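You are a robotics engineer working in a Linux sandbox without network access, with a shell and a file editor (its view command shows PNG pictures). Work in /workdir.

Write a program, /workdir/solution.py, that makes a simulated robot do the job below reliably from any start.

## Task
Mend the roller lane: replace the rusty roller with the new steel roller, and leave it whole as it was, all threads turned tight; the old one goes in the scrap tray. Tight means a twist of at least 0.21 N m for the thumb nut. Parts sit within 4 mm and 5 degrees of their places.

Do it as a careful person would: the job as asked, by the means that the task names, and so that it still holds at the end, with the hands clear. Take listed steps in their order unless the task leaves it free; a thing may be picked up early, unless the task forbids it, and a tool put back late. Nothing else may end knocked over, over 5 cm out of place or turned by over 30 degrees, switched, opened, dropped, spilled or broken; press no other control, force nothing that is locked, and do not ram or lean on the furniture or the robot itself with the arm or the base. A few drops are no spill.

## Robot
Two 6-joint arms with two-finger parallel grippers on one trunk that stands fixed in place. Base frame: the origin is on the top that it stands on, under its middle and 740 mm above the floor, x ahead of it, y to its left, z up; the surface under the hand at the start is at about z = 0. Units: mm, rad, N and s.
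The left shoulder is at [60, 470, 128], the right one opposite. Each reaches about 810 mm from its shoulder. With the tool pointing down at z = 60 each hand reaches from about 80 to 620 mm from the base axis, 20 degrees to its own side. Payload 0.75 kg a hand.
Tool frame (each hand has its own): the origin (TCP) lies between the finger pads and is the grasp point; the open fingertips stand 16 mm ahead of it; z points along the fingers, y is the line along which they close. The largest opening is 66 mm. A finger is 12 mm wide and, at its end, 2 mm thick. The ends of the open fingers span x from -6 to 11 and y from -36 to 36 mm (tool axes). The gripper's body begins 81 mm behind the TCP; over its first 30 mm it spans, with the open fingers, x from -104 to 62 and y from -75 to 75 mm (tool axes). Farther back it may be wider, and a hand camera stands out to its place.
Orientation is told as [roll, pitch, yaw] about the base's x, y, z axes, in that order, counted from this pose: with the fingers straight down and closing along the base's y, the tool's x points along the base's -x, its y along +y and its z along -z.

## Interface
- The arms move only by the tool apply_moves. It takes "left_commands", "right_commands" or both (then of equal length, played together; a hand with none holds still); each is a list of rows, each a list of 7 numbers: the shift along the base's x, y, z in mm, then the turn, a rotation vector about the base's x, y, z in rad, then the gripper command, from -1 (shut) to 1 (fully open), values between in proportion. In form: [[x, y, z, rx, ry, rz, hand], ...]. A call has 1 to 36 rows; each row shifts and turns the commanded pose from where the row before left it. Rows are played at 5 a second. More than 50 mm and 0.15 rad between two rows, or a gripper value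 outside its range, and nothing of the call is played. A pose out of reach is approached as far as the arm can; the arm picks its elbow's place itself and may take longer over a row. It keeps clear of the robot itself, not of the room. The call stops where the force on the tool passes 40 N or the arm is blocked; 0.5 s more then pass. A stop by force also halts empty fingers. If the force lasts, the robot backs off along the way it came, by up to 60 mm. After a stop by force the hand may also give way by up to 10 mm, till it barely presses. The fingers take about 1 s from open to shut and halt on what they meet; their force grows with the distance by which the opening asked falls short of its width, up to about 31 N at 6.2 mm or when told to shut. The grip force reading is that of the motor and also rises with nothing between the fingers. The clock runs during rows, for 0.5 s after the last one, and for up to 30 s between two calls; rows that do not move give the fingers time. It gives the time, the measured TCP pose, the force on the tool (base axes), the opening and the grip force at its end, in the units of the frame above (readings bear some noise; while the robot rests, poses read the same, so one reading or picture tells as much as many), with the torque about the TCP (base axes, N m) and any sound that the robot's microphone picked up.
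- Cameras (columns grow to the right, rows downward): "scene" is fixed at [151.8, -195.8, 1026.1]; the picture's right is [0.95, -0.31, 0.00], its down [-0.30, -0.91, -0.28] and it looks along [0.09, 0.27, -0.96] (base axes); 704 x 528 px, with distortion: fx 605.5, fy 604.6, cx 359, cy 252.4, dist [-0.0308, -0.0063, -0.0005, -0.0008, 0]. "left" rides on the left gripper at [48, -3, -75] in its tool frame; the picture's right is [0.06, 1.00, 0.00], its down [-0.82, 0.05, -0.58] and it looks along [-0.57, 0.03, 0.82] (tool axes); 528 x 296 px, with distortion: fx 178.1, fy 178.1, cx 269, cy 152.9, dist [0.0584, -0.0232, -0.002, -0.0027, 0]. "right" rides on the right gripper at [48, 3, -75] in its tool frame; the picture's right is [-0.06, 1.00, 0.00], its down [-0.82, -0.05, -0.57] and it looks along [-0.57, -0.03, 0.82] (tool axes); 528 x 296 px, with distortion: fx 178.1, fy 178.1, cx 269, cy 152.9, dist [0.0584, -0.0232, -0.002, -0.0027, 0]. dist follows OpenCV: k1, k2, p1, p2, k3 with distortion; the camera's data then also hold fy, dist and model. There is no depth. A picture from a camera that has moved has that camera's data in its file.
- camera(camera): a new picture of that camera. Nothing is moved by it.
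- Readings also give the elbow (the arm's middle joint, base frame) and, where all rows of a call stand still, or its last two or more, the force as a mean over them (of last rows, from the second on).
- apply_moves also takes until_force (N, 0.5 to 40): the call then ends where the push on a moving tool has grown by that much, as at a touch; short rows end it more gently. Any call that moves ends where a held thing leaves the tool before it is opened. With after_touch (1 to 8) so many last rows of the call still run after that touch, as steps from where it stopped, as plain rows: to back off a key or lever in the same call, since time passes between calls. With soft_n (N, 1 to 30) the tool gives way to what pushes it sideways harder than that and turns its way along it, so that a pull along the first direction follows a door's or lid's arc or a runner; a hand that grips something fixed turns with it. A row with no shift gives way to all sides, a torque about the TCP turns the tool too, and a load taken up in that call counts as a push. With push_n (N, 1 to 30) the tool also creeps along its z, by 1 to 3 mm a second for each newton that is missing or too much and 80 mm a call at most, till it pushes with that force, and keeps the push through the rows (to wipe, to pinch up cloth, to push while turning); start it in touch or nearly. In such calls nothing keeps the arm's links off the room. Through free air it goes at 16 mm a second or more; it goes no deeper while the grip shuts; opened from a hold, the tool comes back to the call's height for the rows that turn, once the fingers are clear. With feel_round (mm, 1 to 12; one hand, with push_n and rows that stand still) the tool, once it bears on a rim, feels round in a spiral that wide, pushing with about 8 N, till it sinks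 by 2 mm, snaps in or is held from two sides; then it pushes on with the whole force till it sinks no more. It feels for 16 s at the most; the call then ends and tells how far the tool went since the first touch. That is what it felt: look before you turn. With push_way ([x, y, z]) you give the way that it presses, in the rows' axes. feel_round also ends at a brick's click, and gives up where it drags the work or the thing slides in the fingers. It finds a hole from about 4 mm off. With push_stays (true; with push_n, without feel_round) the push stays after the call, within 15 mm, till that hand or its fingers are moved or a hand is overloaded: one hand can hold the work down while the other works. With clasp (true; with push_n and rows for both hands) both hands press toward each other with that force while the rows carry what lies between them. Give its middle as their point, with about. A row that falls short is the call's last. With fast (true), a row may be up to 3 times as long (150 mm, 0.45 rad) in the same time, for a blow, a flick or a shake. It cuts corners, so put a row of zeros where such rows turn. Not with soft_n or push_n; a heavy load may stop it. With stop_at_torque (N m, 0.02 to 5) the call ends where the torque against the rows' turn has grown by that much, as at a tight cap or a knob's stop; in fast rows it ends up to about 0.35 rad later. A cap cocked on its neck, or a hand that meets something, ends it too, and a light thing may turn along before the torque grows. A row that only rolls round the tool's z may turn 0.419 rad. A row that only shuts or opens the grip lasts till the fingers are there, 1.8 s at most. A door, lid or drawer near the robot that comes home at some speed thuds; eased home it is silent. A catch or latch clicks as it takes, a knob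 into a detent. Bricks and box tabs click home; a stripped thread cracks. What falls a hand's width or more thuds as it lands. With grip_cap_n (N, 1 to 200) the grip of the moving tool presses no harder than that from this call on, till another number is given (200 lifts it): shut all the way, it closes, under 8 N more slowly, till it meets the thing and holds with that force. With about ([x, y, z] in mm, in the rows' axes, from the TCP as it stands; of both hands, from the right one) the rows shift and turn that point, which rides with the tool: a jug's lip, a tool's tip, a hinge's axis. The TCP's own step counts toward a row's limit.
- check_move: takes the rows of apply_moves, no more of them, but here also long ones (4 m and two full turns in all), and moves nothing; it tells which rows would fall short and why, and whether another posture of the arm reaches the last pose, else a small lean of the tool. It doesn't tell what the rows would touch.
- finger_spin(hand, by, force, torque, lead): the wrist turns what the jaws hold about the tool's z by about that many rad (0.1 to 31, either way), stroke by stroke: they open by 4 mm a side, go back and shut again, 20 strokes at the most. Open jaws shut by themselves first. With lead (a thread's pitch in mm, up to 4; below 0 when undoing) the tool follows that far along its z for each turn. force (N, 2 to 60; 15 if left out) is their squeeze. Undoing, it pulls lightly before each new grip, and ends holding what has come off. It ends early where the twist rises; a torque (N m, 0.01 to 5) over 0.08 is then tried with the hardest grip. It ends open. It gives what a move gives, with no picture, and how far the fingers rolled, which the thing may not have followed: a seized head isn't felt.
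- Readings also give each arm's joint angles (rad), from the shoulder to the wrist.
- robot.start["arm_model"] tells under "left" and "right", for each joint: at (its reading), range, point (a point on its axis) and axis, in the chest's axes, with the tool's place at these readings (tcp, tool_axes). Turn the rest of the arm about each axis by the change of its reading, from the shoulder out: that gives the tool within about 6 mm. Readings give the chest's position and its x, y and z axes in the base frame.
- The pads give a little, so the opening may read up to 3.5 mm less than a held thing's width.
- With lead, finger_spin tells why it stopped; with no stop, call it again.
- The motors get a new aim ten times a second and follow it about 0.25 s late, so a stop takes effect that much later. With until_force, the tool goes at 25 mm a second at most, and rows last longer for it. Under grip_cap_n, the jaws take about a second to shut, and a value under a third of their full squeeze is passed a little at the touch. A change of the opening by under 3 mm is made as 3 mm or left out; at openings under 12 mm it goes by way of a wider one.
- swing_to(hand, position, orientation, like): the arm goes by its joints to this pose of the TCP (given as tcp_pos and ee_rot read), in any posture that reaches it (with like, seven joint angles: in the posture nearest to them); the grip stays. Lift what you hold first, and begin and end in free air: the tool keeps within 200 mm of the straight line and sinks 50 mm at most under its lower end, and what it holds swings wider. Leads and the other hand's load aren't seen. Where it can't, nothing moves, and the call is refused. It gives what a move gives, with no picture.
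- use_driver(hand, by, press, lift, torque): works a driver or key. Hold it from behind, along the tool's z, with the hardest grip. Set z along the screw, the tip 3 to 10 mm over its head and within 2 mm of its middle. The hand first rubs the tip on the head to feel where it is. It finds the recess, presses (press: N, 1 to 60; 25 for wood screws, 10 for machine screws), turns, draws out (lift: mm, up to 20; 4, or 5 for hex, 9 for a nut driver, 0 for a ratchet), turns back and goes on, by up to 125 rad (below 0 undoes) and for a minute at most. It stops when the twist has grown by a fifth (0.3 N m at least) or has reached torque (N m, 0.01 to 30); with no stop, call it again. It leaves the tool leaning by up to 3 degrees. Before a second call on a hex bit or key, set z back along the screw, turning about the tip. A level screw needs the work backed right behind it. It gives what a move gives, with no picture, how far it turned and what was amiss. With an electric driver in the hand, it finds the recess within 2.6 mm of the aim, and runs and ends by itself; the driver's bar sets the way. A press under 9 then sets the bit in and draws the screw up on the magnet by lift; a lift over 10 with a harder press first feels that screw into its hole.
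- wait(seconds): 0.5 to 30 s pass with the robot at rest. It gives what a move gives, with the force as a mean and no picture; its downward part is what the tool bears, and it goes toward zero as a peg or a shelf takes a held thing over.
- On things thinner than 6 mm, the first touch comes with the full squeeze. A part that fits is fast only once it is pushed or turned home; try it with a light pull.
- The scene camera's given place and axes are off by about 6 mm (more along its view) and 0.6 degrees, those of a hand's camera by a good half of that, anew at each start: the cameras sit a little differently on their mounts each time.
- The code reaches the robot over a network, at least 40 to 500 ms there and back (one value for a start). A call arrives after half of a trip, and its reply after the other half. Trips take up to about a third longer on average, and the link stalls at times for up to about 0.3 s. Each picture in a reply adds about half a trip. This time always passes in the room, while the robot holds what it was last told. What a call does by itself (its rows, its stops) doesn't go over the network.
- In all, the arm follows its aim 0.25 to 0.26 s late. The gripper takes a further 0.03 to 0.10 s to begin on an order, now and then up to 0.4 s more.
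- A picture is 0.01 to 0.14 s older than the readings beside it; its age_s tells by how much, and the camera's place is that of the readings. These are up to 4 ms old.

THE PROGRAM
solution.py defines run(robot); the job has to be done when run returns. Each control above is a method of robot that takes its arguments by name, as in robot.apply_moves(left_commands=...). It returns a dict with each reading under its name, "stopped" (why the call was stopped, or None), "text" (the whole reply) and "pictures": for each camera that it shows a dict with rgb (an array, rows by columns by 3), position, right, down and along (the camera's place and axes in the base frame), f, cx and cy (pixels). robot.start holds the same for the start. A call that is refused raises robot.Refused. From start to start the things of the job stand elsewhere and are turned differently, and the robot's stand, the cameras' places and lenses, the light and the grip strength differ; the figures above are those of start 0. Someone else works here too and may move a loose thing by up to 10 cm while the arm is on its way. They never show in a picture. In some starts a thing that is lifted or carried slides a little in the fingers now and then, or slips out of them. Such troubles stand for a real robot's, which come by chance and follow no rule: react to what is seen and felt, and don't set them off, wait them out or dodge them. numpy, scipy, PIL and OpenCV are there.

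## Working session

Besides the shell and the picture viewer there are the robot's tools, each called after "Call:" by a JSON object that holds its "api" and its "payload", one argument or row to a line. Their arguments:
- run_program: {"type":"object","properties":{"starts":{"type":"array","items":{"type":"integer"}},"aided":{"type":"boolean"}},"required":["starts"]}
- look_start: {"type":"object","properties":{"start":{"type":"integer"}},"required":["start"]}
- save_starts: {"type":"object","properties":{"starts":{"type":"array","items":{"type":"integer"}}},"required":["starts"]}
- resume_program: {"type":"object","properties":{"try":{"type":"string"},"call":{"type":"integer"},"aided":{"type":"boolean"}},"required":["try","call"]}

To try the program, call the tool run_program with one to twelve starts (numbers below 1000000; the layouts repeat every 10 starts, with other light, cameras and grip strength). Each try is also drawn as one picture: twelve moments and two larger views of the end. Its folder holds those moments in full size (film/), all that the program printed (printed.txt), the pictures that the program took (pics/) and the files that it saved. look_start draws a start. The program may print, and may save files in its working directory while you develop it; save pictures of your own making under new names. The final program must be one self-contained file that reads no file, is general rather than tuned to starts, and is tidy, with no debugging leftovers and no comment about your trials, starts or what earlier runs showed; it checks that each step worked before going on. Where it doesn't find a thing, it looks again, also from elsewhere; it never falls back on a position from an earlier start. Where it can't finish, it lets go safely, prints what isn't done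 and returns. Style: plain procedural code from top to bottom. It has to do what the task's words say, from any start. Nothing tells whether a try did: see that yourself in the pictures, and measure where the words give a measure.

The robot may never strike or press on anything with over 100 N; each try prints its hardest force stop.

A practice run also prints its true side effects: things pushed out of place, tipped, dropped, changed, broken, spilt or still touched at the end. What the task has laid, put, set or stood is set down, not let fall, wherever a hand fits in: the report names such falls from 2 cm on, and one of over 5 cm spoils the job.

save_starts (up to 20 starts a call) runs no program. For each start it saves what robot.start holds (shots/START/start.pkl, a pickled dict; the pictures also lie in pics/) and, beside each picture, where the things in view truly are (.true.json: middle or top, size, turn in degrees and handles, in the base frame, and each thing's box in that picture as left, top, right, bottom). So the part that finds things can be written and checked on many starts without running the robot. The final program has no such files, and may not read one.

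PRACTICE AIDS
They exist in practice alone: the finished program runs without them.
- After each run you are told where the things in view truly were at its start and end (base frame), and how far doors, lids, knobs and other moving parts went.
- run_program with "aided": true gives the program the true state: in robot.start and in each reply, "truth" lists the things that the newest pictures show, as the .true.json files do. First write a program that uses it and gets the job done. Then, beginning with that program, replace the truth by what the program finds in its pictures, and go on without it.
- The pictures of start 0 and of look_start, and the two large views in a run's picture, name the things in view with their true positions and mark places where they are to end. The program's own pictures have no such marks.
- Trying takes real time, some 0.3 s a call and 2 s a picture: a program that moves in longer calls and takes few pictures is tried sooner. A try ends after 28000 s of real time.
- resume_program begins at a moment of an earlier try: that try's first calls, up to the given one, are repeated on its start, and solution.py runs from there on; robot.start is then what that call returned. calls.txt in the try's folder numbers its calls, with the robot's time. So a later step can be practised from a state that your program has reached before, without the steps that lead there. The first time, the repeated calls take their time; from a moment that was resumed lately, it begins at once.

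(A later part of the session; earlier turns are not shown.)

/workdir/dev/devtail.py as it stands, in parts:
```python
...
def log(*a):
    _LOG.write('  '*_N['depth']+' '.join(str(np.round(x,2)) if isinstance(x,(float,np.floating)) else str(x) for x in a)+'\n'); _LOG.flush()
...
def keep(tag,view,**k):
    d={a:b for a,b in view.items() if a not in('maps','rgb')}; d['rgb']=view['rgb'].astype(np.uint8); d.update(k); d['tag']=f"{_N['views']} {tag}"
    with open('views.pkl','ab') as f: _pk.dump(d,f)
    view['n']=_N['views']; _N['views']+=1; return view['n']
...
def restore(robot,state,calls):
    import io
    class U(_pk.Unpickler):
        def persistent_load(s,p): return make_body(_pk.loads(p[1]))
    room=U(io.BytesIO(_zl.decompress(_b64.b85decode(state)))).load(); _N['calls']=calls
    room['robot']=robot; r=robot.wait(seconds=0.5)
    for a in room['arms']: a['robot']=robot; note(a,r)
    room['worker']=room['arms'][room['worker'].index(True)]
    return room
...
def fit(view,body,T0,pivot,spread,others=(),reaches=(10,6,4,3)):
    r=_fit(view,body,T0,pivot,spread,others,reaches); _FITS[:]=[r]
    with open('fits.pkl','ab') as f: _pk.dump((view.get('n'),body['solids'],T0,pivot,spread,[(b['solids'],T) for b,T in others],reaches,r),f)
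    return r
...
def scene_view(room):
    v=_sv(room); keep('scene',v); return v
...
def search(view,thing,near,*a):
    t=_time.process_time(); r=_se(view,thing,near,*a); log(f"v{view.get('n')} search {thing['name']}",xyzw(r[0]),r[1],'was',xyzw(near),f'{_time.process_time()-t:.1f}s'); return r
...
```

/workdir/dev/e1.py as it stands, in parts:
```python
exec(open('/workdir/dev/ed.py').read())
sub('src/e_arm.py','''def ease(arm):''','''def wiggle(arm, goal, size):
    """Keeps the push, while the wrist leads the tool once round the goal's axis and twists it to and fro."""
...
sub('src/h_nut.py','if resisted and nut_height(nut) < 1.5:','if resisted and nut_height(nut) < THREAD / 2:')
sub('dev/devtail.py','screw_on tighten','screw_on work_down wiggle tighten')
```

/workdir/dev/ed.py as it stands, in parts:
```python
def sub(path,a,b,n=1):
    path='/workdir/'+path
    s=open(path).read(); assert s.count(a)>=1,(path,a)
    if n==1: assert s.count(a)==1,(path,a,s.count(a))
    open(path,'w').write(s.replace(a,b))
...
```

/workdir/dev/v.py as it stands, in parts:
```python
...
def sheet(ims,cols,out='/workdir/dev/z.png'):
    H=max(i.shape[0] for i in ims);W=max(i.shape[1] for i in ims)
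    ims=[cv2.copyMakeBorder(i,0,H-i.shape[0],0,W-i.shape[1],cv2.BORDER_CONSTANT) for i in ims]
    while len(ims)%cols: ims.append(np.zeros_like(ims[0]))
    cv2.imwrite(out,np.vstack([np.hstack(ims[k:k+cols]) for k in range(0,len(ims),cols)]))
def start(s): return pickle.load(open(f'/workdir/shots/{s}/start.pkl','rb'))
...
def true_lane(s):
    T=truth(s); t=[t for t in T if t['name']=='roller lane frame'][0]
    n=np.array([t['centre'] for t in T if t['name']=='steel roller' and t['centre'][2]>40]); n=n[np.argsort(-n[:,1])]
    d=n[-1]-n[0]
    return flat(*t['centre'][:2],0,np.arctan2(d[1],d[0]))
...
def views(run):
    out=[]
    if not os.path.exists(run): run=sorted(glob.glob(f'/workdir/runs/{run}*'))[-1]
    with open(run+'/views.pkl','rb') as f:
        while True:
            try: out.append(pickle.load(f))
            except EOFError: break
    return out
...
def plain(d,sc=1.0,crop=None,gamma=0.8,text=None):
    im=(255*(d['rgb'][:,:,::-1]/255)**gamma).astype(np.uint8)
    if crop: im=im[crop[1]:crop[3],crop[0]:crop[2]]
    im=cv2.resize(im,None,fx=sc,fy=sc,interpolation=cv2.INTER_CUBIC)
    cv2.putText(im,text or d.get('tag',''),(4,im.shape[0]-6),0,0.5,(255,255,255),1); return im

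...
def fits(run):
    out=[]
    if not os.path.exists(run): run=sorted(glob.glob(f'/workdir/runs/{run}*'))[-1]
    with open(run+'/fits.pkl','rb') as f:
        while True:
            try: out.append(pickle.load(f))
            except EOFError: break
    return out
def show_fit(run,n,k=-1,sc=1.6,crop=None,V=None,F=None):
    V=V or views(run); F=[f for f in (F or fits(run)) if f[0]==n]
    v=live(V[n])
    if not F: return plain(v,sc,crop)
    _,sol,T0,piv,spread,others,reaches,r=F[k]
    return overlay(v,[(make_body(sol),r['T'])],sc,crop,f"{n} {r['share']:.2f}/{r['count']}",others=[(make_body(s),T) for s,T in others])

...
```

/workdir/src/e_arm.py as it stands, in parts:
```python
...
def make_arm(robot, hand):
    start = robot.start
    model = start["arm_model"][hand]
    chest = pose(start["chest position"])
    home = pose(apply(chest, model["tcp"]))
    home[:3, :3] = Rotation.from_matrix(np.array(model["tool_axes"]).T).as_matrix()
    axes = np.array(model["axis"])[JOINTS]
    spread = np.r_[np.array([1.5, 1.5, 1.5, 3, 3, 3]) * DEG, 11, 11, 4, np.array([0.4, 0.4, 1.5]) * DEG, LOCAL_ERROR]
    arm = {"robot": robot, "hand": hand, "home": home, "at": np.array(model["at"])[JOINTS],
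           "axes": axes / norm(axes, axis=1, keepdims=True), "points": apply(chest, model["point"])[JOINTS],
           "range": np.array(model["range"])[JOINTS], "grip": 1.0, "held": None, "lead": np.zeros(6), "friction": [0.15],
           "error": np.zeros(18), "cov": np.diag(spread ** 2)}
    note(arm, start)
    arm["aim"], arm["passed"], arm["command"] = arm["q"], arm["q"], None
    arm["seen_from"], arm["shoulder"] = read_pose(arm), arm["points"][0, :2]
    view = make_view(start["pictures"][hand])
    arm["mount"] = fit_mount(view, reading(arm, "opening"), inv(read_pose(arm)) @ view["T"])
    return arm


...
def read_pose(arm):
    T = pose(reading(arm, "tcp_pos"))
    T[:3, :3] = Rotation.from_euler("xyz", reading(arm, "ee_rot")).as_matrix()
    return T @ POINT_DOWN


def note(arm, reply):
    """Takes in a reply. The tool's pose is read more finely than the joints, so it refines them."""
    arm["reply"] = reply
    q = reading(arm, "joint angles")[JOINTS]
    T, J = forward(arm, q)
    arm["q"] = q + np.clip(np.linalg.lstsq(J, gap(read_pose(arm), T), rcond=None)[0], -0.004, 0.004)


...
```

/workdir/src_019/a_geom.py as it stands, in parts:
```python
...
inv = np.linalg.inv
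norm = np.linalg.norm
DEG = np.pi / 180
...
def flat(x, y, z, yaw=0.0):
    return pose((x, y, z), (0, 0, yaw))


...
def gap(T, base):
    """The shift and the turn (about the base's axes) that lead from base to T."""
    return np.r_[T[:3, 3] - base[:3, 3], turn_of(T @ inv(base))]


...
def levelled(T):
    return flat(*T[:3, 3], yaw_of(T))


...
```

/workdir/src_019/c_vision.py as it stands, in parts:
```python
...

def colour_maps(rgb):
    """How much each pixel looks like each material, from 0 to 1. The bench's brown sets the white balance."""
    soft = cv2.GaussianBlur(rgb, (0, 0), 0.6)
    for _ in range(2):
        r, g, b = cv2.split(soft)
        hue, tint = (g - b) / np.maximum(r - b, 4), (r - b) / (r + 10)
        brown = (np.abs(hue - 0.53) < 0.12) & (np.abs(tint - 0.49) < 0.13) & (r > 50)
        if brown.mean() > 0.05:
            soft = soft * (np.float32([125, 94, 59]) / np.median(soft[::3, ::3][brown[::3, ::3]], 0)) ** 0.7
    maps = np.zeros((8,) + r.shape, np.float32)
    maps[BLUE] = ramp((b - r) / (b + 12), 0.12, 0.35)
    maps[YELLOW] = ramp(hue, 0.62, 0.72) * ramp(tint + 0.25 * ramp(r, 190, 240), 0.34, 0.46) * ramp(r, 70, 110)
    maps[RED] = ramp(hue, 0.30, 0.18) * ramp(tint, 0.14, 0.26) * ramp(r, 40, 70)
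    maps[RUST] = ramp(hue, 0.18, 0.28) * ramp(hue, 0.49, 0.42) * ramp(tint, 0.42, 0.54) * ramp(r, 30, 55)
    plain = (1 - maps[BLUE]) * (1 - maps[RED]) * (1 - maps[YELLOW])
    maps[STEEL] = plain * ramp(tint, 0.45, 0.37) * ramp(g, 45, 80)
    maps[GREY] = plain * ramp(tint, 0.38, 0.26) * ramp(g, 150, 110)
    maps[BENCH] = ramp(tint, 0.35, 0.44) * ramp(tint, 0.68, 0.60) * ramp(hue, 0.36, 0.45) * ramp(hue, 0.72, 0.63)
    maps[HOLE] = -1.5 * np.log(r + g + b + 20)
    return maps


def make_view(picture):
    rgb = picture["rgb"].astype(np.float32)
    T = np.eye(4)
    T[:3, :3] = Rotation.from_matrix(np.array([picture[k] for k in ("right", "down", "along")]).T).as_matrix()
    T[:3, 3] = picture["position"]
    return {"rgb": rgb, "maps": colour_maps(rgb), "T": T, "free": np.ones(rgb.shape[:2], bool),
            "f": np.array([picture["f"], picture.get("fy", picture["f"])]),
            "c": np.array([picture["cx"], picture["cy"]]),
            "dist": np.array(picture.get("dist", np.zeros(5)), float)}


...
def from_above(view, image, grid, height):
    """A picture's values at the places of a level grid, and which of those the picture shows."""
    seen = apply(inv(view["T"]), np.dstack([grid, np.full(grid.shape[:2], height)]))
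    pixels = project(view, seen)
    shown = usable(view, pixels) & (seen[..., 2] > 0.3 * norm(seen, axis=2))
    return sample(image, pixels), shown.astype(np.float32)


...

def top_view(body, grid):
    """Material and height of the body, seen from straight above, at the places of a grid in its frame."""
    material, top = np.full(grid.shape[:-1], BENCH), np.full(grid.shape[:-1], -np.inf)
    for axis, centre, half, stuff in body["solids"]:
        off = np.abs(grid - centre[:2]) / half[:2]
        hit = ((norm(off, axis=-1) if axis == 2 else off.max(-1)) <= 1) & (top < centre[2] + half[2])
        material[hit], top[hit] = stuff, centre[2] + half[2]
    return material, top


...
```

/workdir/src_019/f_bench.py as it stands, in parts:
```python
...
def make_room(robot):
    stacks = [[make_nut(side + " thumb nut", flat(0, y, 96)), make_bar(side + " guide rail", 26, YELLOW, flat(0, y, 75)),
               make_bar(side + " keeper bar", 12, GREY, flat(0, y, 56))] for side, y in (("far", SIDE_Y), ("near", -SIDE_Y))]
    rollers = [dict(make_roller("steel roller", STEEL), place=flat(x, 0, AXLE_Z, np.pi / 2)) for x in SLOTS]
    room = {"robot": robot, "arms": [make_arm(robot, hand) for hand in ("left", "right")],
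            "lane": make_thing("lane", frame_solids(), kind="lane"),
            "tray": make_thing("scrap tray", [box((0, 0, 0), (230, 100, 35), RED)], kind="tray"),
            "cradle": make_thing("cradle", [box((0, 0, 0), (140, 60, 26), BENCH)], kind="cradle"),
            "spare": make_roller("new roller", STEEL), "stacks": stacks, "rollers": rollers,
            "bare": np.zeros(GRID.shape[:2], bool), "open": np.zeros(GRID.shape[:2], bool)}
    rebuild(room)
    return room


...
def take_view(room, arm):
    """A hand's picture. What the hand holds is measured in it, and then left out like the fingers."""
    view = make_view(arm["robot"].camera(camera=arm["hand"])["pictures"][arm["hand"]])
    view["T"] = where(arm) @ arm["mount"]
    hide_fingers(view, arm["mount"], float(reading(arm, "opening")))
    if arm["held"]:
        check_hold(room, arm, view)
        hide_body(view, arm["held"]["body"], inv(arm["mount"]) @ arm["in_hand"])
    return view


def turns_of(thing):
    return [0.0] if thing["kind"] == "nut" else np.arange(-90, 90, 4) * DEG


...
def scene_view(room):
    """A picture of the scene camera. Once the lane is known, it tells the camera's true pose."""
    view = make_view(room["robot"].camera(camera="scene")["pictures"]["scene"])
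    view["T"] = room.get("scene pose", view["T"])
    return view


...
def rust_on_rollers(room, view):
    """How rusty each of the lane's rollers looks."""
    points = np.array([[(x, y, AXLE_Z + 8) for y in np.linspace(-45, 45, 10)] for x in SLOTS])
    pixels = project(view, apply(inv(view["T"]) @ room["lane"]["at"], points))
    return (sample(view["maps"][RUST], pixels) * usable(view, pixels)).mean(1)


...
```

```bash
cd /workdir/runs; for d in 021*; do echo == $d; grep -h "FALLEN\|NO DROP\|EXC" $d/log.txt | grep -v "slipped" | sed 's/\.0,/,/g; s/\.0\]/]/g; s/FALLEN//; s/  */ /g' | awk '/new roller/{print substr($0,1,70); next} {print}' | cut -c1-170; done
```

```text
== 021_start0
 far thumb nut [337.6 175.3 140. 71.9] views 26 30 []
 far guide rail [371.4 148.5 87.7 -90.4] views 35 39 []
 far keeper bar [331.6 183.6 142.9 -84.9] views 43 47 []
 near thumb nut [134.5 156.2 140.5 66.8] views 63 67 []
 near guide rail [175.4 168.2 144.4 -78.2] views 71 75 []
 near keeper bar [122. 144.5 140.8 -83.8] views 79 83 []
EXC the rusty roller cannot be seen from close by
 new roller [183.3 6. 154.3 -85.7] views 108 112 []
== 021_start1
 far thumb nut [272.3 165.3 142.3 40.2] views 25 29 [([217, 294, 96], -111, 0), ([309, 197, 16], 166, 90)]
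 far guide rail [ 451.4 165.1 142.8 -117.5] views 33 37 [([217, 294, 75], -111, 0), ([426, 204, 13], -110, 180)]
 far keeper bar [462.9 424.8 142.5 -60.8] views 41 45 [([217, 294, 56], -111, 0), ([534, 354, 6], -78, 180)]
 near thumb nut [306.4 366.9 138.7 86.2] views 57 61 [([351, 305, 8], -81, 180), ([309, 197, 16], 166, 90)]
 near guide rail [ 233.7 271.9 140. -103.6] views 65 69 [([132, 330, 13], -113, 0), ([426, 204, 13], -110, 180)]
 near keeper bar [ 256.6 294. 139.8 -106.6] views 73 77 [([217, 294, 56], -111, 0), ([534, 354, 6], -78, 180)]
 rusty roller [293.9 66.5 140.1 -19.6] views 81 85 [([299, 156, 72], -107, 97)]
 new roller [ 266.9 46.9 149.9 -112.1] views 96 100 [([347, 392, 45], 
== 021_start2
 far thumb nut [417.7 336.8 143.8 74.3] views 25 29 [([250, 234, 96], -95, 0), ([426, 284, 96], 179, 0)]
 far guide rail [144.2 159.5 149.6 -99.9] views 33 37 [([250, 234, 75], -95, 0), ([187, 143, 13], -98, 0)]
 far keeper bar [388.5 553.8 146.3 -63.4] views 41 45 [([250, 234, 56], -95, 0), ([429, 467, 6], -72, 0)]
 near thumb nut [199.9 207.7 139.4 43.4] views 61 65 [([221, 209, 10], -38, 27), ([-2553, -603, -724], -161, 90)]
 near guide rail [251.8 254. 183.2 -94.3] views 69 73 [([219, 230, 26], -97, 108), ([185, 143, 13], -97, 0)]
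 near keeper bar [531.1 514.5 136.6 -83. ] views 77 81 [([500, 379, 11], -88, 133), ([429, 467, 6], -72, 0)]
 rusty roller [218.8 170.8 147. -60.8] views 85 89 [([25, 319, 16], 120, 90)]
 new roller [ 376.7 4.1 149.7 -135.8] views 94 98 [([347, 365, 45], -9
== 021_start3
 far thumb nut [369. 370.2 143.8 47.5] views 26 30 [([192, 199, 96], -77, 0), ([409, 382, 8], 67, 180)]
 far guide rail [418.9 398.7 102.4 -80. ] views 35 39 [([192, 199, 75], -77, 0), ([450, 406, 9], -81, 90)]
 far keeper bar [333.7 204.5 141.9 -77.5] views 43 47 [([192, 199, 56], -77, 0), ([358, 238, 56], -77, 0)]
 near thumb nut [163.3 179.6 140.2 44.1] views 59 63 [([75, 283, 8], 174, 180), ([405, 381, 8], 67, 180)]
 near guide rail [245.2 205.7 142.3 -77.6] views 67 71 [([192, 199, 75], -77, 0), ([450, 406, 9], -81, 90)]
 near keeper bar [310.5 285.8 142.8 -46.8] views 75 79 [([250, 236, 67], -63, 0), ([358, 238, 56], -77, 0)]
EXC the rusty roller cannot be seen from close by
 new roller [ 280.7 -41.8 144.8 -148.9] views 92 96 [([245, 352, 45], 
== 021_start5
== 021_start6
 far thumb nut [388.1 331. 142.5 53.9] views 25 29 [([195, 252, 96], -100, 0), ([515, 309, 8], 52, 180)]
 far guide rail [469.8 314.6 46.8 -90. ] views 34 38 [([195, 252, 75], -100, 0), ([472, 324, 13], -89, 0)]
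 far keeper bar [330.7 372.6 183.4 -64.5] views 42 46 [([195, 252, 56], -100, 0), ([326, 518, 38], -90, 11)]
 near thumb nut [167.1 211.5 138.2 37.5] views 58 62 []
 near guide rail [217.7 252.1 144.6 -93.8] views 66 70 []
 near keeper bar [230.1 138.7 136.1 -60.1] views 86 90 [([222, 184, 67], -83, 0), ([326, 518, 38], -90, 11)]
EXC the left arm was stopped: stopped in row 1 (left hand): the force on the tool passed its limit at 40 N (the readings are from after the stop); the commanded pose is n
 new roller [271.5 188.7 154.4 -9.5] views 103 107 [([303, 373, 45], -
== 021_start7
 far thumb nut [231.2 167.5 140.6 44.1] views 25 29 [([149, 191, 96], -89, 0), ([260, 168, 8], 150, 0)]
 far guide rail [375.7 325.5 143.7 -66.1] views 33 37 [([149, 191, 75], -89, 0), ([447, 246, 13], -83, 0)]
 far keeper bar [356.7 242.7 143.5 -83.5] views 41 45 [([149, 191, 56], -89, 0), ([320, 190, 107], -89, 13)]
 near thumb nut [160.6 120.3 137.5 35.6] views 57 61 [([167, 135, 60], -90, 88), ([260, 168, 8], 150, 0)]
 near guide rail [147.4 197.2 182.8 -88.1] views 65 69 [([148, 191, 75], -89, 0), ([447, 246, 13], -83, 0)]
 near keeper bar [324.2 354.9 183.7 -73. ] views 73 77 [([263, 287, 67], -98, 0), ([323, 191, 107], -90, 17)]
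EXC the left arm was stopped: stopped in row 3 (left hand): the force on the tool passed its limit at 47 N (the readings are from after the stop); the commanded pose is n
 new roller [ 338.5 -6.3 148.6 -127.9] views 84 88 [([232, 330, 45], -
== 021_start8
 far thumb nut [414.9 303.5 141.9 90.3] views 26 30 [([201, 292, 96], -94, 0), ([401, 290, 8], 20, 180)]
 far guide rail [434.8 376.1 143.5 -96.3] views 34 38 [([201, 292, 75], -94, 0), ([441, 298, 9], -103, 90)]
 far keeper bar [102.5 141.9 145.5 -89.8] views 42 46 [([201, 292, 56], -94, 0), ([101, 132, 6], -90, 0)]
 near thumb nut [194.7 285.4 139.9 85.5] views 58 62 [([201, 292, 104], -155, 0), ([402, 289, 8], -22, 180)]
EXC the fingers did not get the near guide rail
EXC the left arm was stopped: stopped in row 4 (left hand): the force on the tool passed its limit at 46 N (the readings are from after the stop); the commanded pose is n
 rusty roller [121.5 147.1 143. -83.4] views 70 74 [([126, 135, 16], 1, 90)]
 new roller [ 315.8 65.7 148.3 -105.3] views 79 83 [([296, 423, 45], -
```

```bash
cd /workdir/runs; awk '/hunt scrap/{g=1} g' 021_start5/log.txt | cut -c1-150 | head -50; cd ..; cat > dev/t.py <<'E'
exec(open('/workdir/dev/v.py').read())
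V=views('021_start5');F=fits('021_start5')
sheet([plain(V[11],0.8)]+[show_fit('021_start5',n,-1,1.3,None,V,F) for n in (12,13,14)],2)
E
python3 dev/t.py
```

```text
  hunt scrap tray 17.5 [c15]
    v7 search scrap tray [ 150.  -215.    17.5   18. ] 0.94 was [300.  100.   17.5   0. ] 0.4s
    inspect right scrap tray 3 [c17]
      v8 search scrap tray [ 141.  -209.    17.5   12. ] 0.86 was [ 150.  -215.    17.5   18. ] 0.1s
      v8 locate scrap tray ok 0.94/116 at [ 158.1 -239.8  200.4  107.3] corr [ 7.8 -1.5 -0.9 -0.3 -0.8  4.5] thing [-0.2  0.2  0.  -1.4]
      v9 search scrap tray [ 146.8 -211.8   17.5   14.6] 0.78 was [ 149.8 -214.8   17.5   16.6] 0.1s
      v9 locate scrap tray ok 0.86/87 at [ 203.7 -286.1  200.4  128. ] corr [ 1.2 -2.6  0.4  0.3  0.6  0.4] thing [0.1 0.2 0.  0. ]
      v10 search scrap tray [ 152.9 -217.6   17.5   18.6] 0.94 was [ 149.9 -214.6   17.5   16.6] 0.1s
      v10 locate scrap tray ok 0.79/97 at [  65.3 -236.3  197.5   13.6] corr [-0.8  4.3 -0.2 -0.2 -0.1 -0.3] thing [ 0.2 -0.3  0.   0.4]
     -> True
  hunt new roller 30.0 [c24]
    v11 search new roller [256. -76.  30.   2.] 0.72 was [300. 100.  30.   0.] 0.6s
    inspect right new roller 1 [c27]
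      v12 search new roller [ 278. -210.   30.    0.] -0.05 was [256. -76.  30.   2.] 0.1s
      v13 search new roller [ 116. -156.   30.   12.] -0.01 was [256. -76.  30.   2.] 0.1s
      v14 search new roller [ 116. -158.   30.  -32.] -0.34 was [256. -76.  30.   2.] 0.1s
      v15 search new roller [128.  38.  30.  88.] -0.06 was [256. -76.  30.   2.] 0.1s
     -> False
    v16 search new roller [258. -86.  30.  -2.] 0.88 was [300. 100.  30.   0.] 0.5s
    inspect right new roller 1 [c41]
      v17 search new roller [ 284. -224.   30.   -8.] -0.05 was [258. -86.  30.  -2.] 0.1s
      v18 search new roller [ 118. -114.   30.  -36.] -0.1 was [258. -86.  30.  -2.] 0.1s
      v19 search new roller [ 118. -162.   30.  -32.] -0.38 was [258. -86.  30.  -2.] 0.1s
      v20 search new roller [130.  30.  30. -92.] -0.06 was [258. -86.  30.  -2.] 0.1s
     -> False
    v21 search new roller [394.  62.  30. -82.] 0.2 was [300. 100.  30.   0.] 0.6s
    v22 search new roller [564. 324.  30.  -2.] 0.34 was [300. 100.  30.   0.] 0.5s
    inspect left new roller 1 [c55]
      v23 search new roller [564. 438.  30.   0.] -0.04 was [564. 324.  30.  -2.] 0.1s
      v24 search new roller [514. 464.  30.  68.] -0.06 was [564. 324.  30.  -2.] 0.1s
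      v25 search new roller [428. 464.  30.  20.] -0.07 was [564. 324.  30.  -2.] 0.1s
      v26 search new roller [478. 256.  30. -88.] -0.0 was [564. 324.  30.  -2.] 0.1s
     -> False
    v27 search new roller [324.  42.  30. -90.] -0.0 was [300. 100.  30.   0.] 0.6s
    v28 search new roller [ 646. -278.   30.  -34.] 0.12 was [300. 100.  30.   0.] 0.5s
    v29 search new roller [ 304. -116.   30.   66.] 0.11 was [300. 100.  30.   0.] 0.4s
    v30 search new roller [492. -66.  30.  -2.] 0.06 was [300. 100.  30.   0.] 0.4s
    v31 search new roller [ 606. -438.   30.  -78.] 0.06 was [300. 100.  30.   0.] 0.4s
  TROUBLE hunt the new roller cannot be found
TROUBLE survey the new roller cannot be found
```

View /workdir/dev/z.png

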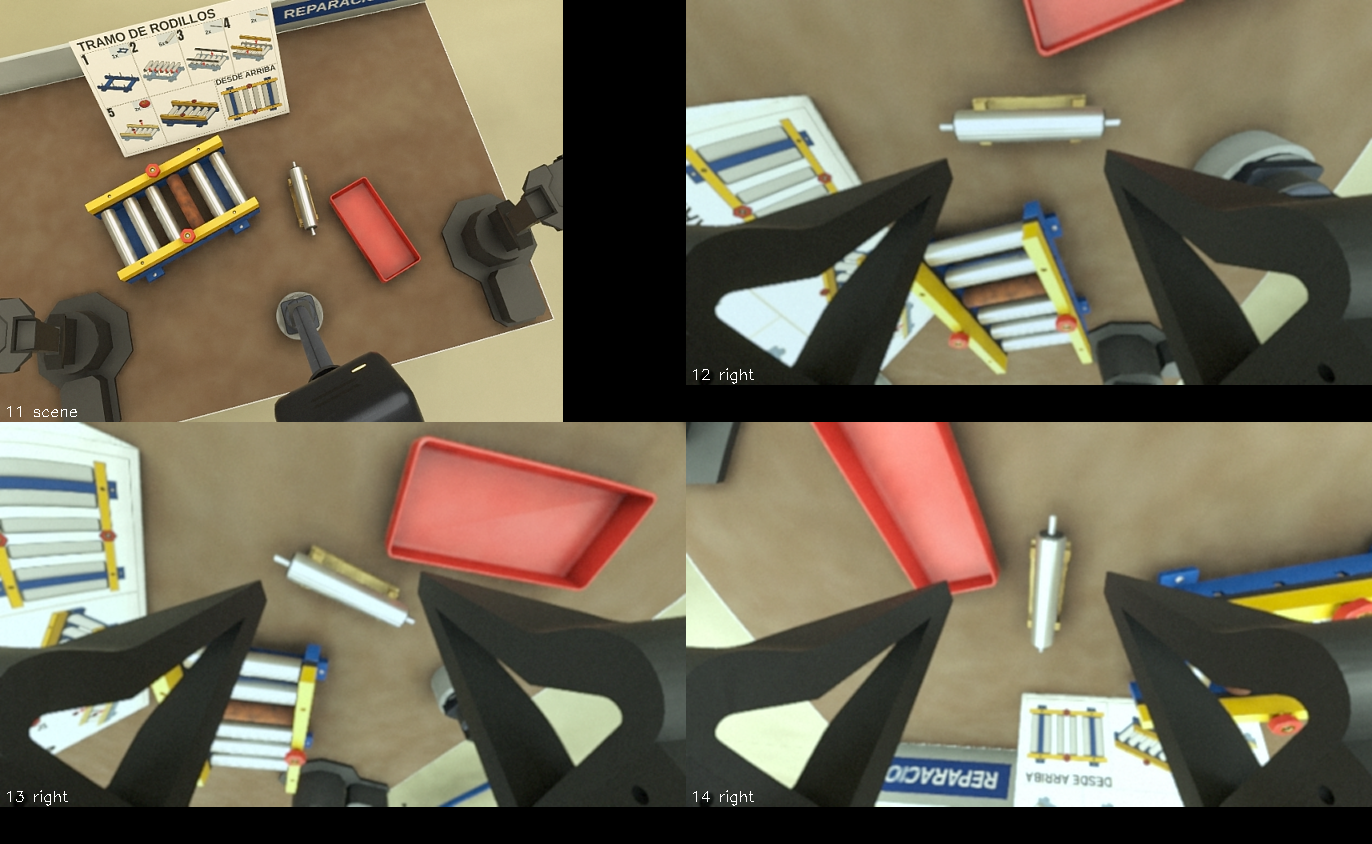

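```bash
cd /workdir; ls shots | tr '\n' ' '; cat > dev/t.py <<'E'
exec(open('/workdir/dev/v.py').read())
def stat(rgb):
    soft=cv2.GaussianBlur(rgb.astype(np.float32),(0,0),1.5)[::3,::3].reshape(-1,3); r,g,b=soft.T
    hue,tint=(g-b)/np.maximum(r-b,4),(r-b)/(r+10)
    m=(tint>0.15)&(tint<0.8)&(hue>0.25)&(hue<0.85)&(r>45)&(r<200)
    H,_,_=np.histogram2d(hue[m],tint[m],bins=(60,65),range=((0.25,0.85),(0.15,0.8)))
    H=cv2.GaussianBlur(H,(0,0),2); i,j=np.unravel_index(H.argmax(),H.shape); h,t=0.255+i/100,0.155+j/100
    k=m&(abs(hue-h)<0.06)&(abs(tint-t)<0.06)
    return h,t,np.median(r[k]),k.mean()
for run in sorted(glob.glob('runs/019*')+glob.glob('runs/021*')):
    V=views(run); out=run[5:].ljust(12)
    for cam in ('scene','left','right'):
        S=np.array([stat(v['rgb']) for v in [v for v in V if cam in v['tag']][:6]])
        if len(S): out+=f" {cam[0]}: h{np.median(S[:,0]):.2f} t{S[:,1].min():.2f}-{S[:,1].max():.2f} r{S[:,2].min():.0f}-{S[:,2].max():.0f}"
    print(out)
E
python3 dev/t.py
```

```text
0 1 10 11 12 13 14 15 16 17 18 19 2 3 4 5 6 7 8 9 019_start11  s: h0.54 t0.44-0.44 r120-120 l: h0.56 t0.44-0.44 r104-121 r: h0.54 t0.43-0.45 r163-191
019_start12  s: h0.52 t0.52-0.52 r129-130 l: h0.54 t0.48-0.49 r119-141 r: h0.56 t0.46-0.48 r146-185
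019_start13  s: h0.52 t0.43-0.43 r111-111 l: h0.49 t0.38-0.49 r111-168 r: h0.47 t0.48-0.51 r91-116
019_start14  s: h0.56 t0.45-0.45 r110-110 l: h0.54 t0.36-0.48 r98-165 r: h0.57 t0.45-0.47 r119-148
019_start15  s: h0.53 t0.51-0.52 r123-123 l: h0.55 t0.35-0.48 r126-186 r: h0.57 t0.44-0.45 r121-148
019_start16  s: h0.53 t0.49-0.49 r125-125 l: h0.57 t0.45-0.46 r110-138 r: h0.57 t0.44-0.46 r137-170
019_start17  s: h0.48 t0.52-0.52 r111-111 l: h0.54 t0.35-0.46 r102-145 r: h0.54 t0.46-0.48 r141-181
019_start18  s: h0.54 t0.44-0.44 r124-125 l: h0.50 t0.45-0.46 r122-143 r: h0.53 t0.43-0.44 r151-190
021_start0   s: h0.53 t0.51-0.51 r112-112 l: h0.57 t0.46-0.48 r115-142 r: h0.56 t0.47-0.48 r127-159
021_start1   s: h0.53 t0.49-0.49 r126-126 l: h0.52 t0.49-0.51 r122-138 r: h0.54 t0.45-0.47 r157-182
021_start2   s: h0.54 t0.47-0.47 r126-126 l: h0.54 t0.35-0.47 r93-159 r: h0.59 t0.43-0.44 r107-139
021_start3   s: h0.54 t0.49-0.49 r157-157 l: h0.54 t0.46-0.48 r121-154 r: h0.54 t0.45-0.46 r128-172
021_start5   s: h0.53 t0.46-0.46 r108-109 l: h0.52 t0.36-0.48 r100-168 r: h0.74 t0.32-0.33 r117-144
021_start6   s: h0.49 t0.48-0.48 r123-123 l: h0.53 t0.33-0.45 r108-166 r: h0.51 t0.46-0.47 r150-179
021_start7   s: h0.58 t0.47-0.47 r148-148 l: h0.57 t0.47-0.48 r134-144 r: h0.65 t0.39-0.42 r157-187
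021_start8   s: h0.52 t0.51-0.51 r148-148 l: h0.52 t0.47-0.48 r119-156 r: h0.55 t0.44-0.46 r145-184
```

```bash
cd /workdir; cat > dev/t2.py <<'E'
exec(open('/workdir/dev/t.py').read().split('for run in')[0])
for run,cam in (('021_start5','right'),('021_start7','right'),('021_start5','left')):
    print(run,cam,' '.join('%.2f/%.2f/%.0f/%.2f'%stat(v['rgb']) for v in [v for v in views(run) if cam in v['tag']][:12]))
for s in range(20):
    st=start(s); print(s,' | '.join('%.2f/%.2f/%.0f/%.2f'%stat(st['pictures'][c]['rgb']) for c in ('scene','left','right')))
E
python3 dev/t2.py
```

```text
021_start5 right 0.72/0.33/117/0.35 0.74/0.33/128/0.36 0.74/0.33/138/0.28 0.74/0.33/121/0.38 0.74/0.33/128/0.30 0.74/0.32/144/0.38 0.76/0.32/131/0.37 0.74/0.33/126/0.38 0.74/0.33/128/0.31 0.74/0.33/125/0.37 0.76/0.32/141/0.37 0.76/0.32/133/0.37
021_start7 right 0.62/0.42/157/0.46 0.65/0.40/177/0.49 0.66/0.39/182/0.36 0.66/0.39/187/0.45
021_start5 left 0.51/0.48/105/0.26 0.52/0.47/104/0.31 0.52/0.47/100/0.23 0.52/0.48/116/0.34 0.52/0.48/112/0.36 0.78/0.36/168/0.33 0.52/0.47/116/0.31 0.52/0.48/107/0.33 0.52/0.48/103/0.37 0.51/0.48/92/0.25 0.52/0.48/99/0.25 0.51/0.48/92/0.28
0 0.53/0.51/109/0.38 | 0.57/0.47/134/0.52 | 0.54/0.48/101/0.35
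1 0.53/0.49/125/0.37 | 0.52/0.51/129/0.34 | 0.53/0.48/134/0.23
2 0.54/0.47/124/0.53 | 0.54/0.47/116/0.27 | 0.56/0.44/96/0.27
3 0.54/0.49/157/0.29 | 0.54/0.47/133/0.32 | 0.54/0.47/125/0.22
4 0.54/0.48/125/0.43 | 0.54/0.48/138/0.36 | 0.51/0.48/131/0.23
5 0.53/0.46/106/0.44 | 0.52/0.48/107/0.35 | 0.68/0.34/95/0.20
6 0.49/0.48/122/0.42 | 0.52/0.45/129/0.30 | 0.49/0.48/124/0.24
7 0.57/0.47/146/0.42 | 0.57/0.48/142/0.45 | 0.64/0.43/132/0.21
8 0.52/0.51/146/0.43 | 0.53/0.48/128/0.33 | 0.54/0.47/129/0.22
9 0.49/0.53/117/0.24 | 0.53/0.51/124/0.43 | 0.51/0.52/127/0.21
10 0.57/0.44/118/0.37 | 0.55/0.46/110/0.34 | 0.56/0.45/121/0.34
11 0.54/0.44/119/0.51 | 0.55/0.45/122/0.34 | 0.53/0.46/120/0.24
12 0.52/0.52/129/0.31 | 0.53/0.51/127/0.27 | 0.54/0.48/136/0.27
13 0.52/0.43/109/0.39 | 0.49/0.49/112/0.35 | 0.72/0.34/172/0.37
14 0.56/0.45/109/0.30 | 0.54/0.47/108/0.37 | 0.54/0.47/108/0.22
15 0.53/0.51/122/0.37 | 0.55/0.47/124/0.32 | 0.56/0.45/123/0.25
16 0.53/0.49/123/0.40 | 0.55/0.46/128/0.34 | 0.55/0.47/112/0.24
17 0.48/0.52/109/0.39 | 0.54/0.46/107/0.33 | 0.52/0.48/122/0.22
18 0.54/0.44/123/0.41 | 0.49/0.46/129/0.27 | 0.51/0.45/133/0.21
19 0.52/0.53/111/0.39 | 0.54/0.51/110/0.36 | 0.54/0.51/124/0.21
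```

```bash
cd /workdir; cat > dev/e2.py <<'E'
exec(open('/workdir/dev/ed.py').read())
sub('src/c_vision.py','''def colour_maps(rgb):
    """How much each pixel looks like each material, from 0 to 1. The bench's brown sets the white balance."""''','''BROWN = np.float32([125, 94, 59])


def colour_maps(rgb):
    """How much each pixel looks like each material, from 0 to 1. The bench's brown sets the exposure."""''')
sub('src/c_vision.py','(np.float32([125, 94, 59]) / np.median','(BROWN / np.median')
sub('src/c_vision.py','''def make_view(picture):
    rgb = picture["rgb"].astype(np.float32)
''','''def make_view(picture, gains=1):
    rgb = np.float32(picture["rgb"] * gains)
''')
sub('src/c_vision.py','''def top_view(body, grid):''','''def white_balance(picture):
    """A camera's gains that give the bench, the commonest brownish colour within reach, its usual tint."""
    view = make_view(picture)
    grid = np.dstack(np.meshgrid(np.arange(60, 460, 4.0), np.arange(-450, 450, 4.0)))
    colours, shown = from_above(view, cv2.GaussianBlur(view["rgb"], (0, 0), 1.5), grid, 0.0)
    casts = np.log((colours[(shown > 0) & (colours[..., 0] > 45)] + 0.5) / BROWN)
    casts -= casts.mean(1, keepdims=True)
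    counts, edges, _ = np.histogram2d(casts[:, 0], casts[:, 2], 50, [(-0.25, 0.25)] * 2)
    red, blue = edges[list(np.unravel_index(cv2.GaussianBlur(counts, (0, 0), 1.5).argmax(), counts.shape))] + 0.005
    return np.exp([-red, red + blue, -blue])


def top_view(body, grid):''')
sub('src/e_arm.py','''    view = make_view(start["pictures"][hand])
''','''    arm["gains"] = white_balance(start["pictures"][hand])
    view = make_view(start["pictures"][hand], arm["gains"])
''')
sub('src/f_bench.py','["pictures"][arm["hand"]])','["pictures"][arm["hand"]], arm["gains"])')
sub('src/f_bench.py','["pictures"]["scene"])','["pictures"]["scene"], room["gains"])')
sub('src/f_bench.py','''"stacks": stacks, "rollers": rollers,
''','''"stacks": stacks, "rollers": rollers,
            "gains": white_balance(robot.start["pictures"]["scene"]),
''')
sub('dev/devtail.py',"d['rgb']=view['rgb'].astype(np.uint8)","d['rgb']=np.clip(view['rgb']+0.5,0,255).astype(np.uint8)")
sub('dev/devtail.py',"    for a in room['arms']: a['robot']=robot; note(a,r)\n","    room.setdefault('gains',1)\n    for a in room['arms']: a['robot']=robot; note(a,r); a.setdefault('gains',1)\n")
E
python3 dev/e2.py
```

```text
(no output)
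```

Call:
{"api": "save_starts", "payload": {
  "starts": [1000,1001,1002,1003,1004,1005,1006,1007,1008,1009,1010,1011,1012,1013,1014,1015,1016,1017,1018,1019]
}}

```text
shots/1000: start.pkl, pics/000_scene.true.json, pics/000_right.true.json, pics/000_left.true.json
shots/1001: start.pkl, pics/000_scene.true.json, pics/000_right.true.json, pics/000_left.true.json
shots/1002: start.pkl, pics/000_scene.true.json, pics/000_right.true.json, pics/000_left.true.json
shots/1003: start.pkl, pics/000_scene.true.json, pics/000_right.true.json, pics/000_left.true.json
shots/1004: start.pkl, pics/000_scene.true.json, pics/000_right.true.json, pics/000_left.true.json
shots/1005: start.pkl, pics/000_scene.true.json, pics/000_right.true.json, pics/000_left.true.json
shots/1006: start.pkl, pics/000_scene.true.json, pics/000_right.true.json, pics/000_left.true.json
shots/1007: start.pkl, pics/000_scene.true.json, pics/000_right.true.json, pics/000_left.true.json
shots/1008: start.pkl, pics/000_scene.true.json, pics/000_right.true.json, pics/000_left.true.json
shots/1009: start.pkl, pics/000_scene.true.json, pics/000_right.true.json, pics/000_left.true.json
shots/1010: start.pkl, pics/000_scene.true.json, pics/000_right.true.json, pics/000_left.true.json
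shots/1011: start.pkl, pics/000_scene.true.json, pics/000_right.true.json, pics/000_left.true.json
shots/1012: start.pkl, pics/000_scene.true.json, pics/000_right.true.json, pics/000_left.true.json
shots/1013: start.pkl, pics/000_scene.true.json, pics/000_right.true.json, pics/000_left.true.json
shots/1014: start.pkl, pics/000_scene.true.json, pics/000_right.true.json, pics/000_left.true.json
shots/1015: start.pkl, pics/000_scene.true.json, pics/000_right.true.json, pics/000_left.true.json
shots/1016: start.pkl, pics/000_scene.true.json, pics/000_right.true.json, pics/000_left.true.json
shots/1017: start.pkl, pics/000_scene.true.json, pics/000_right.true.json, pics/000_left.true.json
shots/1018: start.pkl, pics/000_scene.true.json, pics/000_right.true.json, pics/000_left.true.json
shots/1019: start.pkl, pics/000_scene.true.json, pics/000_right.true.json, pics/000_left.true.json
```

Call:
{"api": "save_starts", "payload": {
  "starts": [1020,1021,1022,1023,1024,1025,1026,1027,1028,1029,1030,1031,1032,1033,1034,1035,1036,1037,1038,1039]
}}

```text
shots/1020: start.pkl, pics/000_scene.true.json, pics/000_right.true.json, pics/000_left.true.json
shots/1021: start.pkl, pics/000_scene.true.json, pics/000_right.true.json, pics/000_left.true.json
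shots/1022: start.pkl, pics/000_scene.true.json, pics/000_right.true.json, pics/000_left.true.json
shots/1023: start.pkl, pics/000_scene.true.json, pics/000_right.true.json, pics/000_left.true.json
shots/1024: start.pkl, pics/000_scene.true.json, pics/000_right.true.json, pics/000_left.true.json
shots/1025: start.pkl, pics/000_scene.true.json, pics/000_right.true.json, pics/000_left.true.json
shots/1026: start.pkl, pics/000_scene.true.json, pics/000_right.true.json, pics/000_left.true.json
shots/1027: start.pkl, pics/000_scene.true.json, pics/000_right.true.json, pics/000_left.true.json
shots/1028: start.pkl, pics/000_scene.true.json, pics/000_right.true.json, pics/000_left.true.json
shots/1029: start.pkl, pics/000_scene.true.json, pics/000_right.true.json, pics/000_left.true.json
shots/1030: start.pkl, pics/000_scene.true.json, pics/000_right.true.json, pics/000_left.true.json
shots/1031: start.pkl, pics/000_scene.true.json, pics/000_right.true.json, pics/000_left.true.json
shots/1032: start.pkl, pics/000_scene.true.json, pics/000_right.true.json, pics/000_left.true.json
shots/1033: start.pkl, pics/000_scene.true.json, pics/000_right.true.json, pics/000_left.true.json
shots/1034: start.pkl, pics/000_scene.true.json, pics/000_right.true.json, pics/000_left.true.json
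shots/1035: start.pkl, pics/000_scene.true.json, pics/000_right.true.json, pics/000_left.true.json
shots/1036: start.pkl, pics/000_scene.true.json, pics/000_right.true.json, pics/000_left.true.json
shots/1037: start.pkl, pics/000_scene.true.json, pics/000_right.true.json, pics/000_left.true.json
shots/1038: start.pkl, pics/000_scene.true.json, pics/000_right.true.json, pics/000_left.true.json
shots/1039: start.pkl, pics/000_scene.true.json, pics/000_right.true.json, pics/000_left.true.json
```

Call:
{"api": "save_starts", "payload": {
  "starts": [1040,1041,1042,1043,1044,1045,1046,1047,1048,1049,1050,1051,1052,1053,1054,1055,1056,1057,1058,1059]
}}

```text
shots/1040: start.pkl, pics/000_scene.true.json, pics/000_right.true.json, pics/000_left.true.json
shots/1041: start.pkl, pics/000_scene.true.json, pics/000_right.true.json, pics/000_left.true.json
shots/1042: start.pkl, pics/000_scene.true.json, pics/000_right.true.json, pics/000_left.true.json
shots/1043: start.pkl, pics/000_scene.true.json, pics/000_right.true.json, pics/000_left.true.json
shots/1044: start.pkl, pics/000_scene.true.json, pics/000_right.true.json, pics/000_left.true.json
shots/1045: start.pkl, pics/000_scene.true.json, pics/000_right.true.json, pics/000_left.true.json
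shots/1046: start.pkl, pics/000_scene.true.json, pics/000_right.true.json, pics/000_left.true.json
shots/1047: start.pkl, pics/000_scene.true.json, pics/000_right.true.json, pics/000_left.true.json
shots/1048: start.pkl, pics/000_scene.true.json, pics/000_right.true.json, pics/000_left.true.json
shots/1049: start.pkl, pics/000_scene.true.json, pics/000_right.true.json, pics/000_left.true.json
shots/1050: start.pkl, pics/000_scene.true.json, pics/000_right.true.json, pics/000_left.true.json
shots/1051: start.pkl, pics/000_scene.true.json, pics/000_right.true.json, pics/000_left.true.json
shots/1052: start.pkl, pics/000_scene.true.json, pics/000_right.true.json, pics/000_left.true.json
shots/1053: start.pkl, pics/000_scene.true.json, pics/000_right.true.json, pics/000_left.true.json
shots/1054: start.pkl, pics/000_scene.true.json, pics/000_right.true.json, pics/000_left.true.json
shots/1055: start.pkl, pics/000_scene.true.json, pics/000_right.true.json, pics/000_left.true.json
shots/1056: start.pkl, pics/000_scene.true.json, pics/000_right.true.json, pics/000_left.true.json
shots/1057: start.pkl, pics/000_scene.true.json, pics/000_right.true.json, pics/000_left.true.json
shots/1058: start.pkl, pics/000_scene.true.json, pics/000_right.true.json, pics/000_left.true.json
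shots/1059: start.pkl, pics/000_scene.true.json, pics/000_right.true.json, pics/000_left.true.json
```

```bash
cd /workdir; cat > dev/t3.py <<'E'
exec(open('/workdir/dev/v.py').read())
class R:
    def __init__(s,st): s.start=st
    def camera(s,camera): return s.start
rows=[];G=[];ims=[]
for s in list(range(20))+list(range(1000,1060)):
    st=start(s); room=make_room(R(st))
    g=[room['gains']]+[a['gains'] for a in room['arms']]
    # scene: lane, tray, spare
    view=scene_view(room); lane=room['lane']
    at,sc=search(view,lane,flat(300,100,0,-np.pi/2),650,turns_of(lane),lambda p:0)
    T=inv(view['T'])@at; r=fit(view,lane['body'],T,T,[15,15,9,0.01,0.01,0.07],reaches=(8,5,4,3))
    tl=true_lane(s); e=np.abs(gap(levelled(view['T']@r['T']),tl))
    lane['at']=levelled(view['T']@r['T']); lane['at'][2,3]=0; view['T']=lane['at']@inv(r['T']); rust=rust_on_rollers(room,view)
    M=[inv(read_pose(a))@make_view(st['pictures'][a['hand']])['T'] for a in room['arms']]
    d=[gap(a['mount'],m)[:3] for a,m in zip(room['arms'],M)]
    dev=[np.abs(np.log(x)).max() for x in g]
    rows.append((s,dev,sc,r['share'],norm(e[:2]),e[5]/DEG,rust.argmax(),rust.max()-np.sort(rust)[-2],np.abs(d).max()))
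    for c,x,k in zip(('scene','left','right'),g,dev): G.append((k,s,c,x))
for r in rows:
    if r[3]<0.45 or r[4]>30 or r[5]>3 or r[6]!=3 or r[7]<0.3 or r[8]>5: print(r[0],np.round(r[1],2),np.round(r[2:],2))
G.sort(key=lambda t:-t[0]); print([(round(k,2),s,c) for k,s,c,x in G[:14]]); print('median',np.median([t[0] for t in G]))
for k,s,c,x in G[:6]:
    p=start(s)['pictures'][c]; v=make_view(p,x)
    a=cv2.resize(p['rgb'][:,:,::-1],(330,185)); b=cv2.resize(np.clip(v['rgb'],0,255).astype(np.uint8)[:,:,::-1],(330,185))
    ims+=[a,b]
sheet(ims,4)
E
python3 dev/t3.py
```

```text
1 [0.   0.02 0.01] [ 0.59  0.81 18.    0.29  3.    1.    6.45]
2 [0.02 0.03 0.04] [0.4  0.67 9.3  0.09 3.   1.   7.02]
3 [0.   0.03 0.02] [0.27 0.81 4.9  0.26 3.   1.   5.11]
8 [0.02 0.03 0.  ] [0.56 0.89 9.9  0.27 3.   1.   6.06]
9 [0.04 0.   0.04] [ 0.27  0.84 27.45  0.21  3.    0.95  7.03]
10 [0.06 0.04 0.04] [ 0.65  0.81 12.11  0.86  3.    1.    5.06]
13 [0.08 0.02 0.04] [0.62 0.89 8.46 0.32 3.   1.   6.68]
15 [0.03 0.02 0.04] [0.56 0.82 4.43 0.5  3.   1.   6.79]
18 [0.06 0.06 0.04] [0.49 0.89 3.29 0.39 3.   1.   8.5 ]
19 [0.04 0.01 0.04] [0.38 0.77 7.73 0.3  3.   1.   5.03]
1001 [0.04 0.   0.06] [ 0.65  0.83 12.04  0.33  3.    1.    6.55]
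1002 [0.02 0.03 0.04] [ 0.58  0.82 26.81  0.45  3.    1.    5.33]
1005 [0.02 0.02 0.03] [0.58 0.9  3.21 0.51 3.   1.   8.18]
1008 [0.03 0.01 0.03] [ 0.11  0.63 10.73  0.22  3.    1.    7.86]
1011 [0.04 0.04 0.04] [ 0.64  0.86 18.81  0.09  3.    1.    5.31]
1012 [0.08 0.1  0.06] [ 0.17  0.81 17.5   0.08  3.    1.    5.4 ]
1015 [0.12 0.04 0.04] [0.53 0.82 9.36 0.18 3.   1.   9.94]
1018 [0.02 0.04 0.  ] [ 0.61  0.85 11.75  0.14  3.    1.    5.44]
1022 [0.01 0.04 0.04] [0.53 0.85 8.73 0.25 3.   1.   5.91]
1024 [0.01 0.04 0.01] [0.57 0.9  8.63 0.02 3.   1.   6.25]
1025 [0.01 0.03 0.19] [0.58 0.9  8.5  0.33 3.   1.   6.39]
1026 [0.06 0.02 0.11] [ 0.66  0.88 10.18  0.05  3.    1.    6.24]
1027 [0.04 0.06 0.03] [0.61 0.85 9.58 0.61 3.   1.   6.49]
1030 [0.03 0.02 0.03] [0.64 0.87 8.76 0.18 3.   1.   5.29]
1032 [0.12 0.1  0.06] [ 0.25  0.78 13.62  0.14  3.    1.    5.74]
1035 [0.02 0.03 0.06] [0.57 0.84 3.33 0.05 3.   1.   5.18]
1038 [0.02 0.   0.04] [ 0.52  0.88 12.02  0.37  3.    1.    5.05]
1042 [0.01 0.   0.01] [ 0.22  0.78 14.1   0.09  3.    1.    7.72]
1043 [0.06 0.02 0.04] [ 0.62  0.92 11.57  0.37  3.    1.    5.88]
1044 [0.06 0.08 0.04] [0.54 0.91 2.94 0.31 3.   1.   8.45]
1045 [0.02 0.03 0.01] [0.57 0.88 6.71 0.3  3.   1.   9.14]
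1049 [0.06 0.06 0.03] [0.35 0.75 3.96 0.05 3.   1.   5.74]
1050 [0.04 0.08 0.06] [0.62 0.79 6.34 0.05 3.   1.   6.58]
1053 [0.06 0.06 0.04] [0.58 0.91 5.51 0.17 3.   1.   7.93]
1055 [0.   0.02 0.  ] [0.53 0.88 9.19 0.68 3.   1.   8.2 ]
[(np.float64(0.19), 1025, 'right'), (np.float64(0.14), 5, 'right'), (np.float64(0.12), 1015, 'scene'), (np.float64(0.12), 1032, 'scene'), (np.float64(0.11), 1026, 'right'), (np.float64(0.1), 1012, 'left'), (np.float64(0.1), 1032, 'left'), (np.float64(0.09), 1016, 'left'), (np.float64(0.08), 1044, 'left'), (np.float64(0.08), 1050, 'left'), (np.float64(0.08), 13, 'scene'), (np.float64(0.08), 1012, 'scene'), (np.float64(0.08), 1031, 'right'), (np.float64(0.08), 1040, 'left')]
median 0.025000000000000053
```

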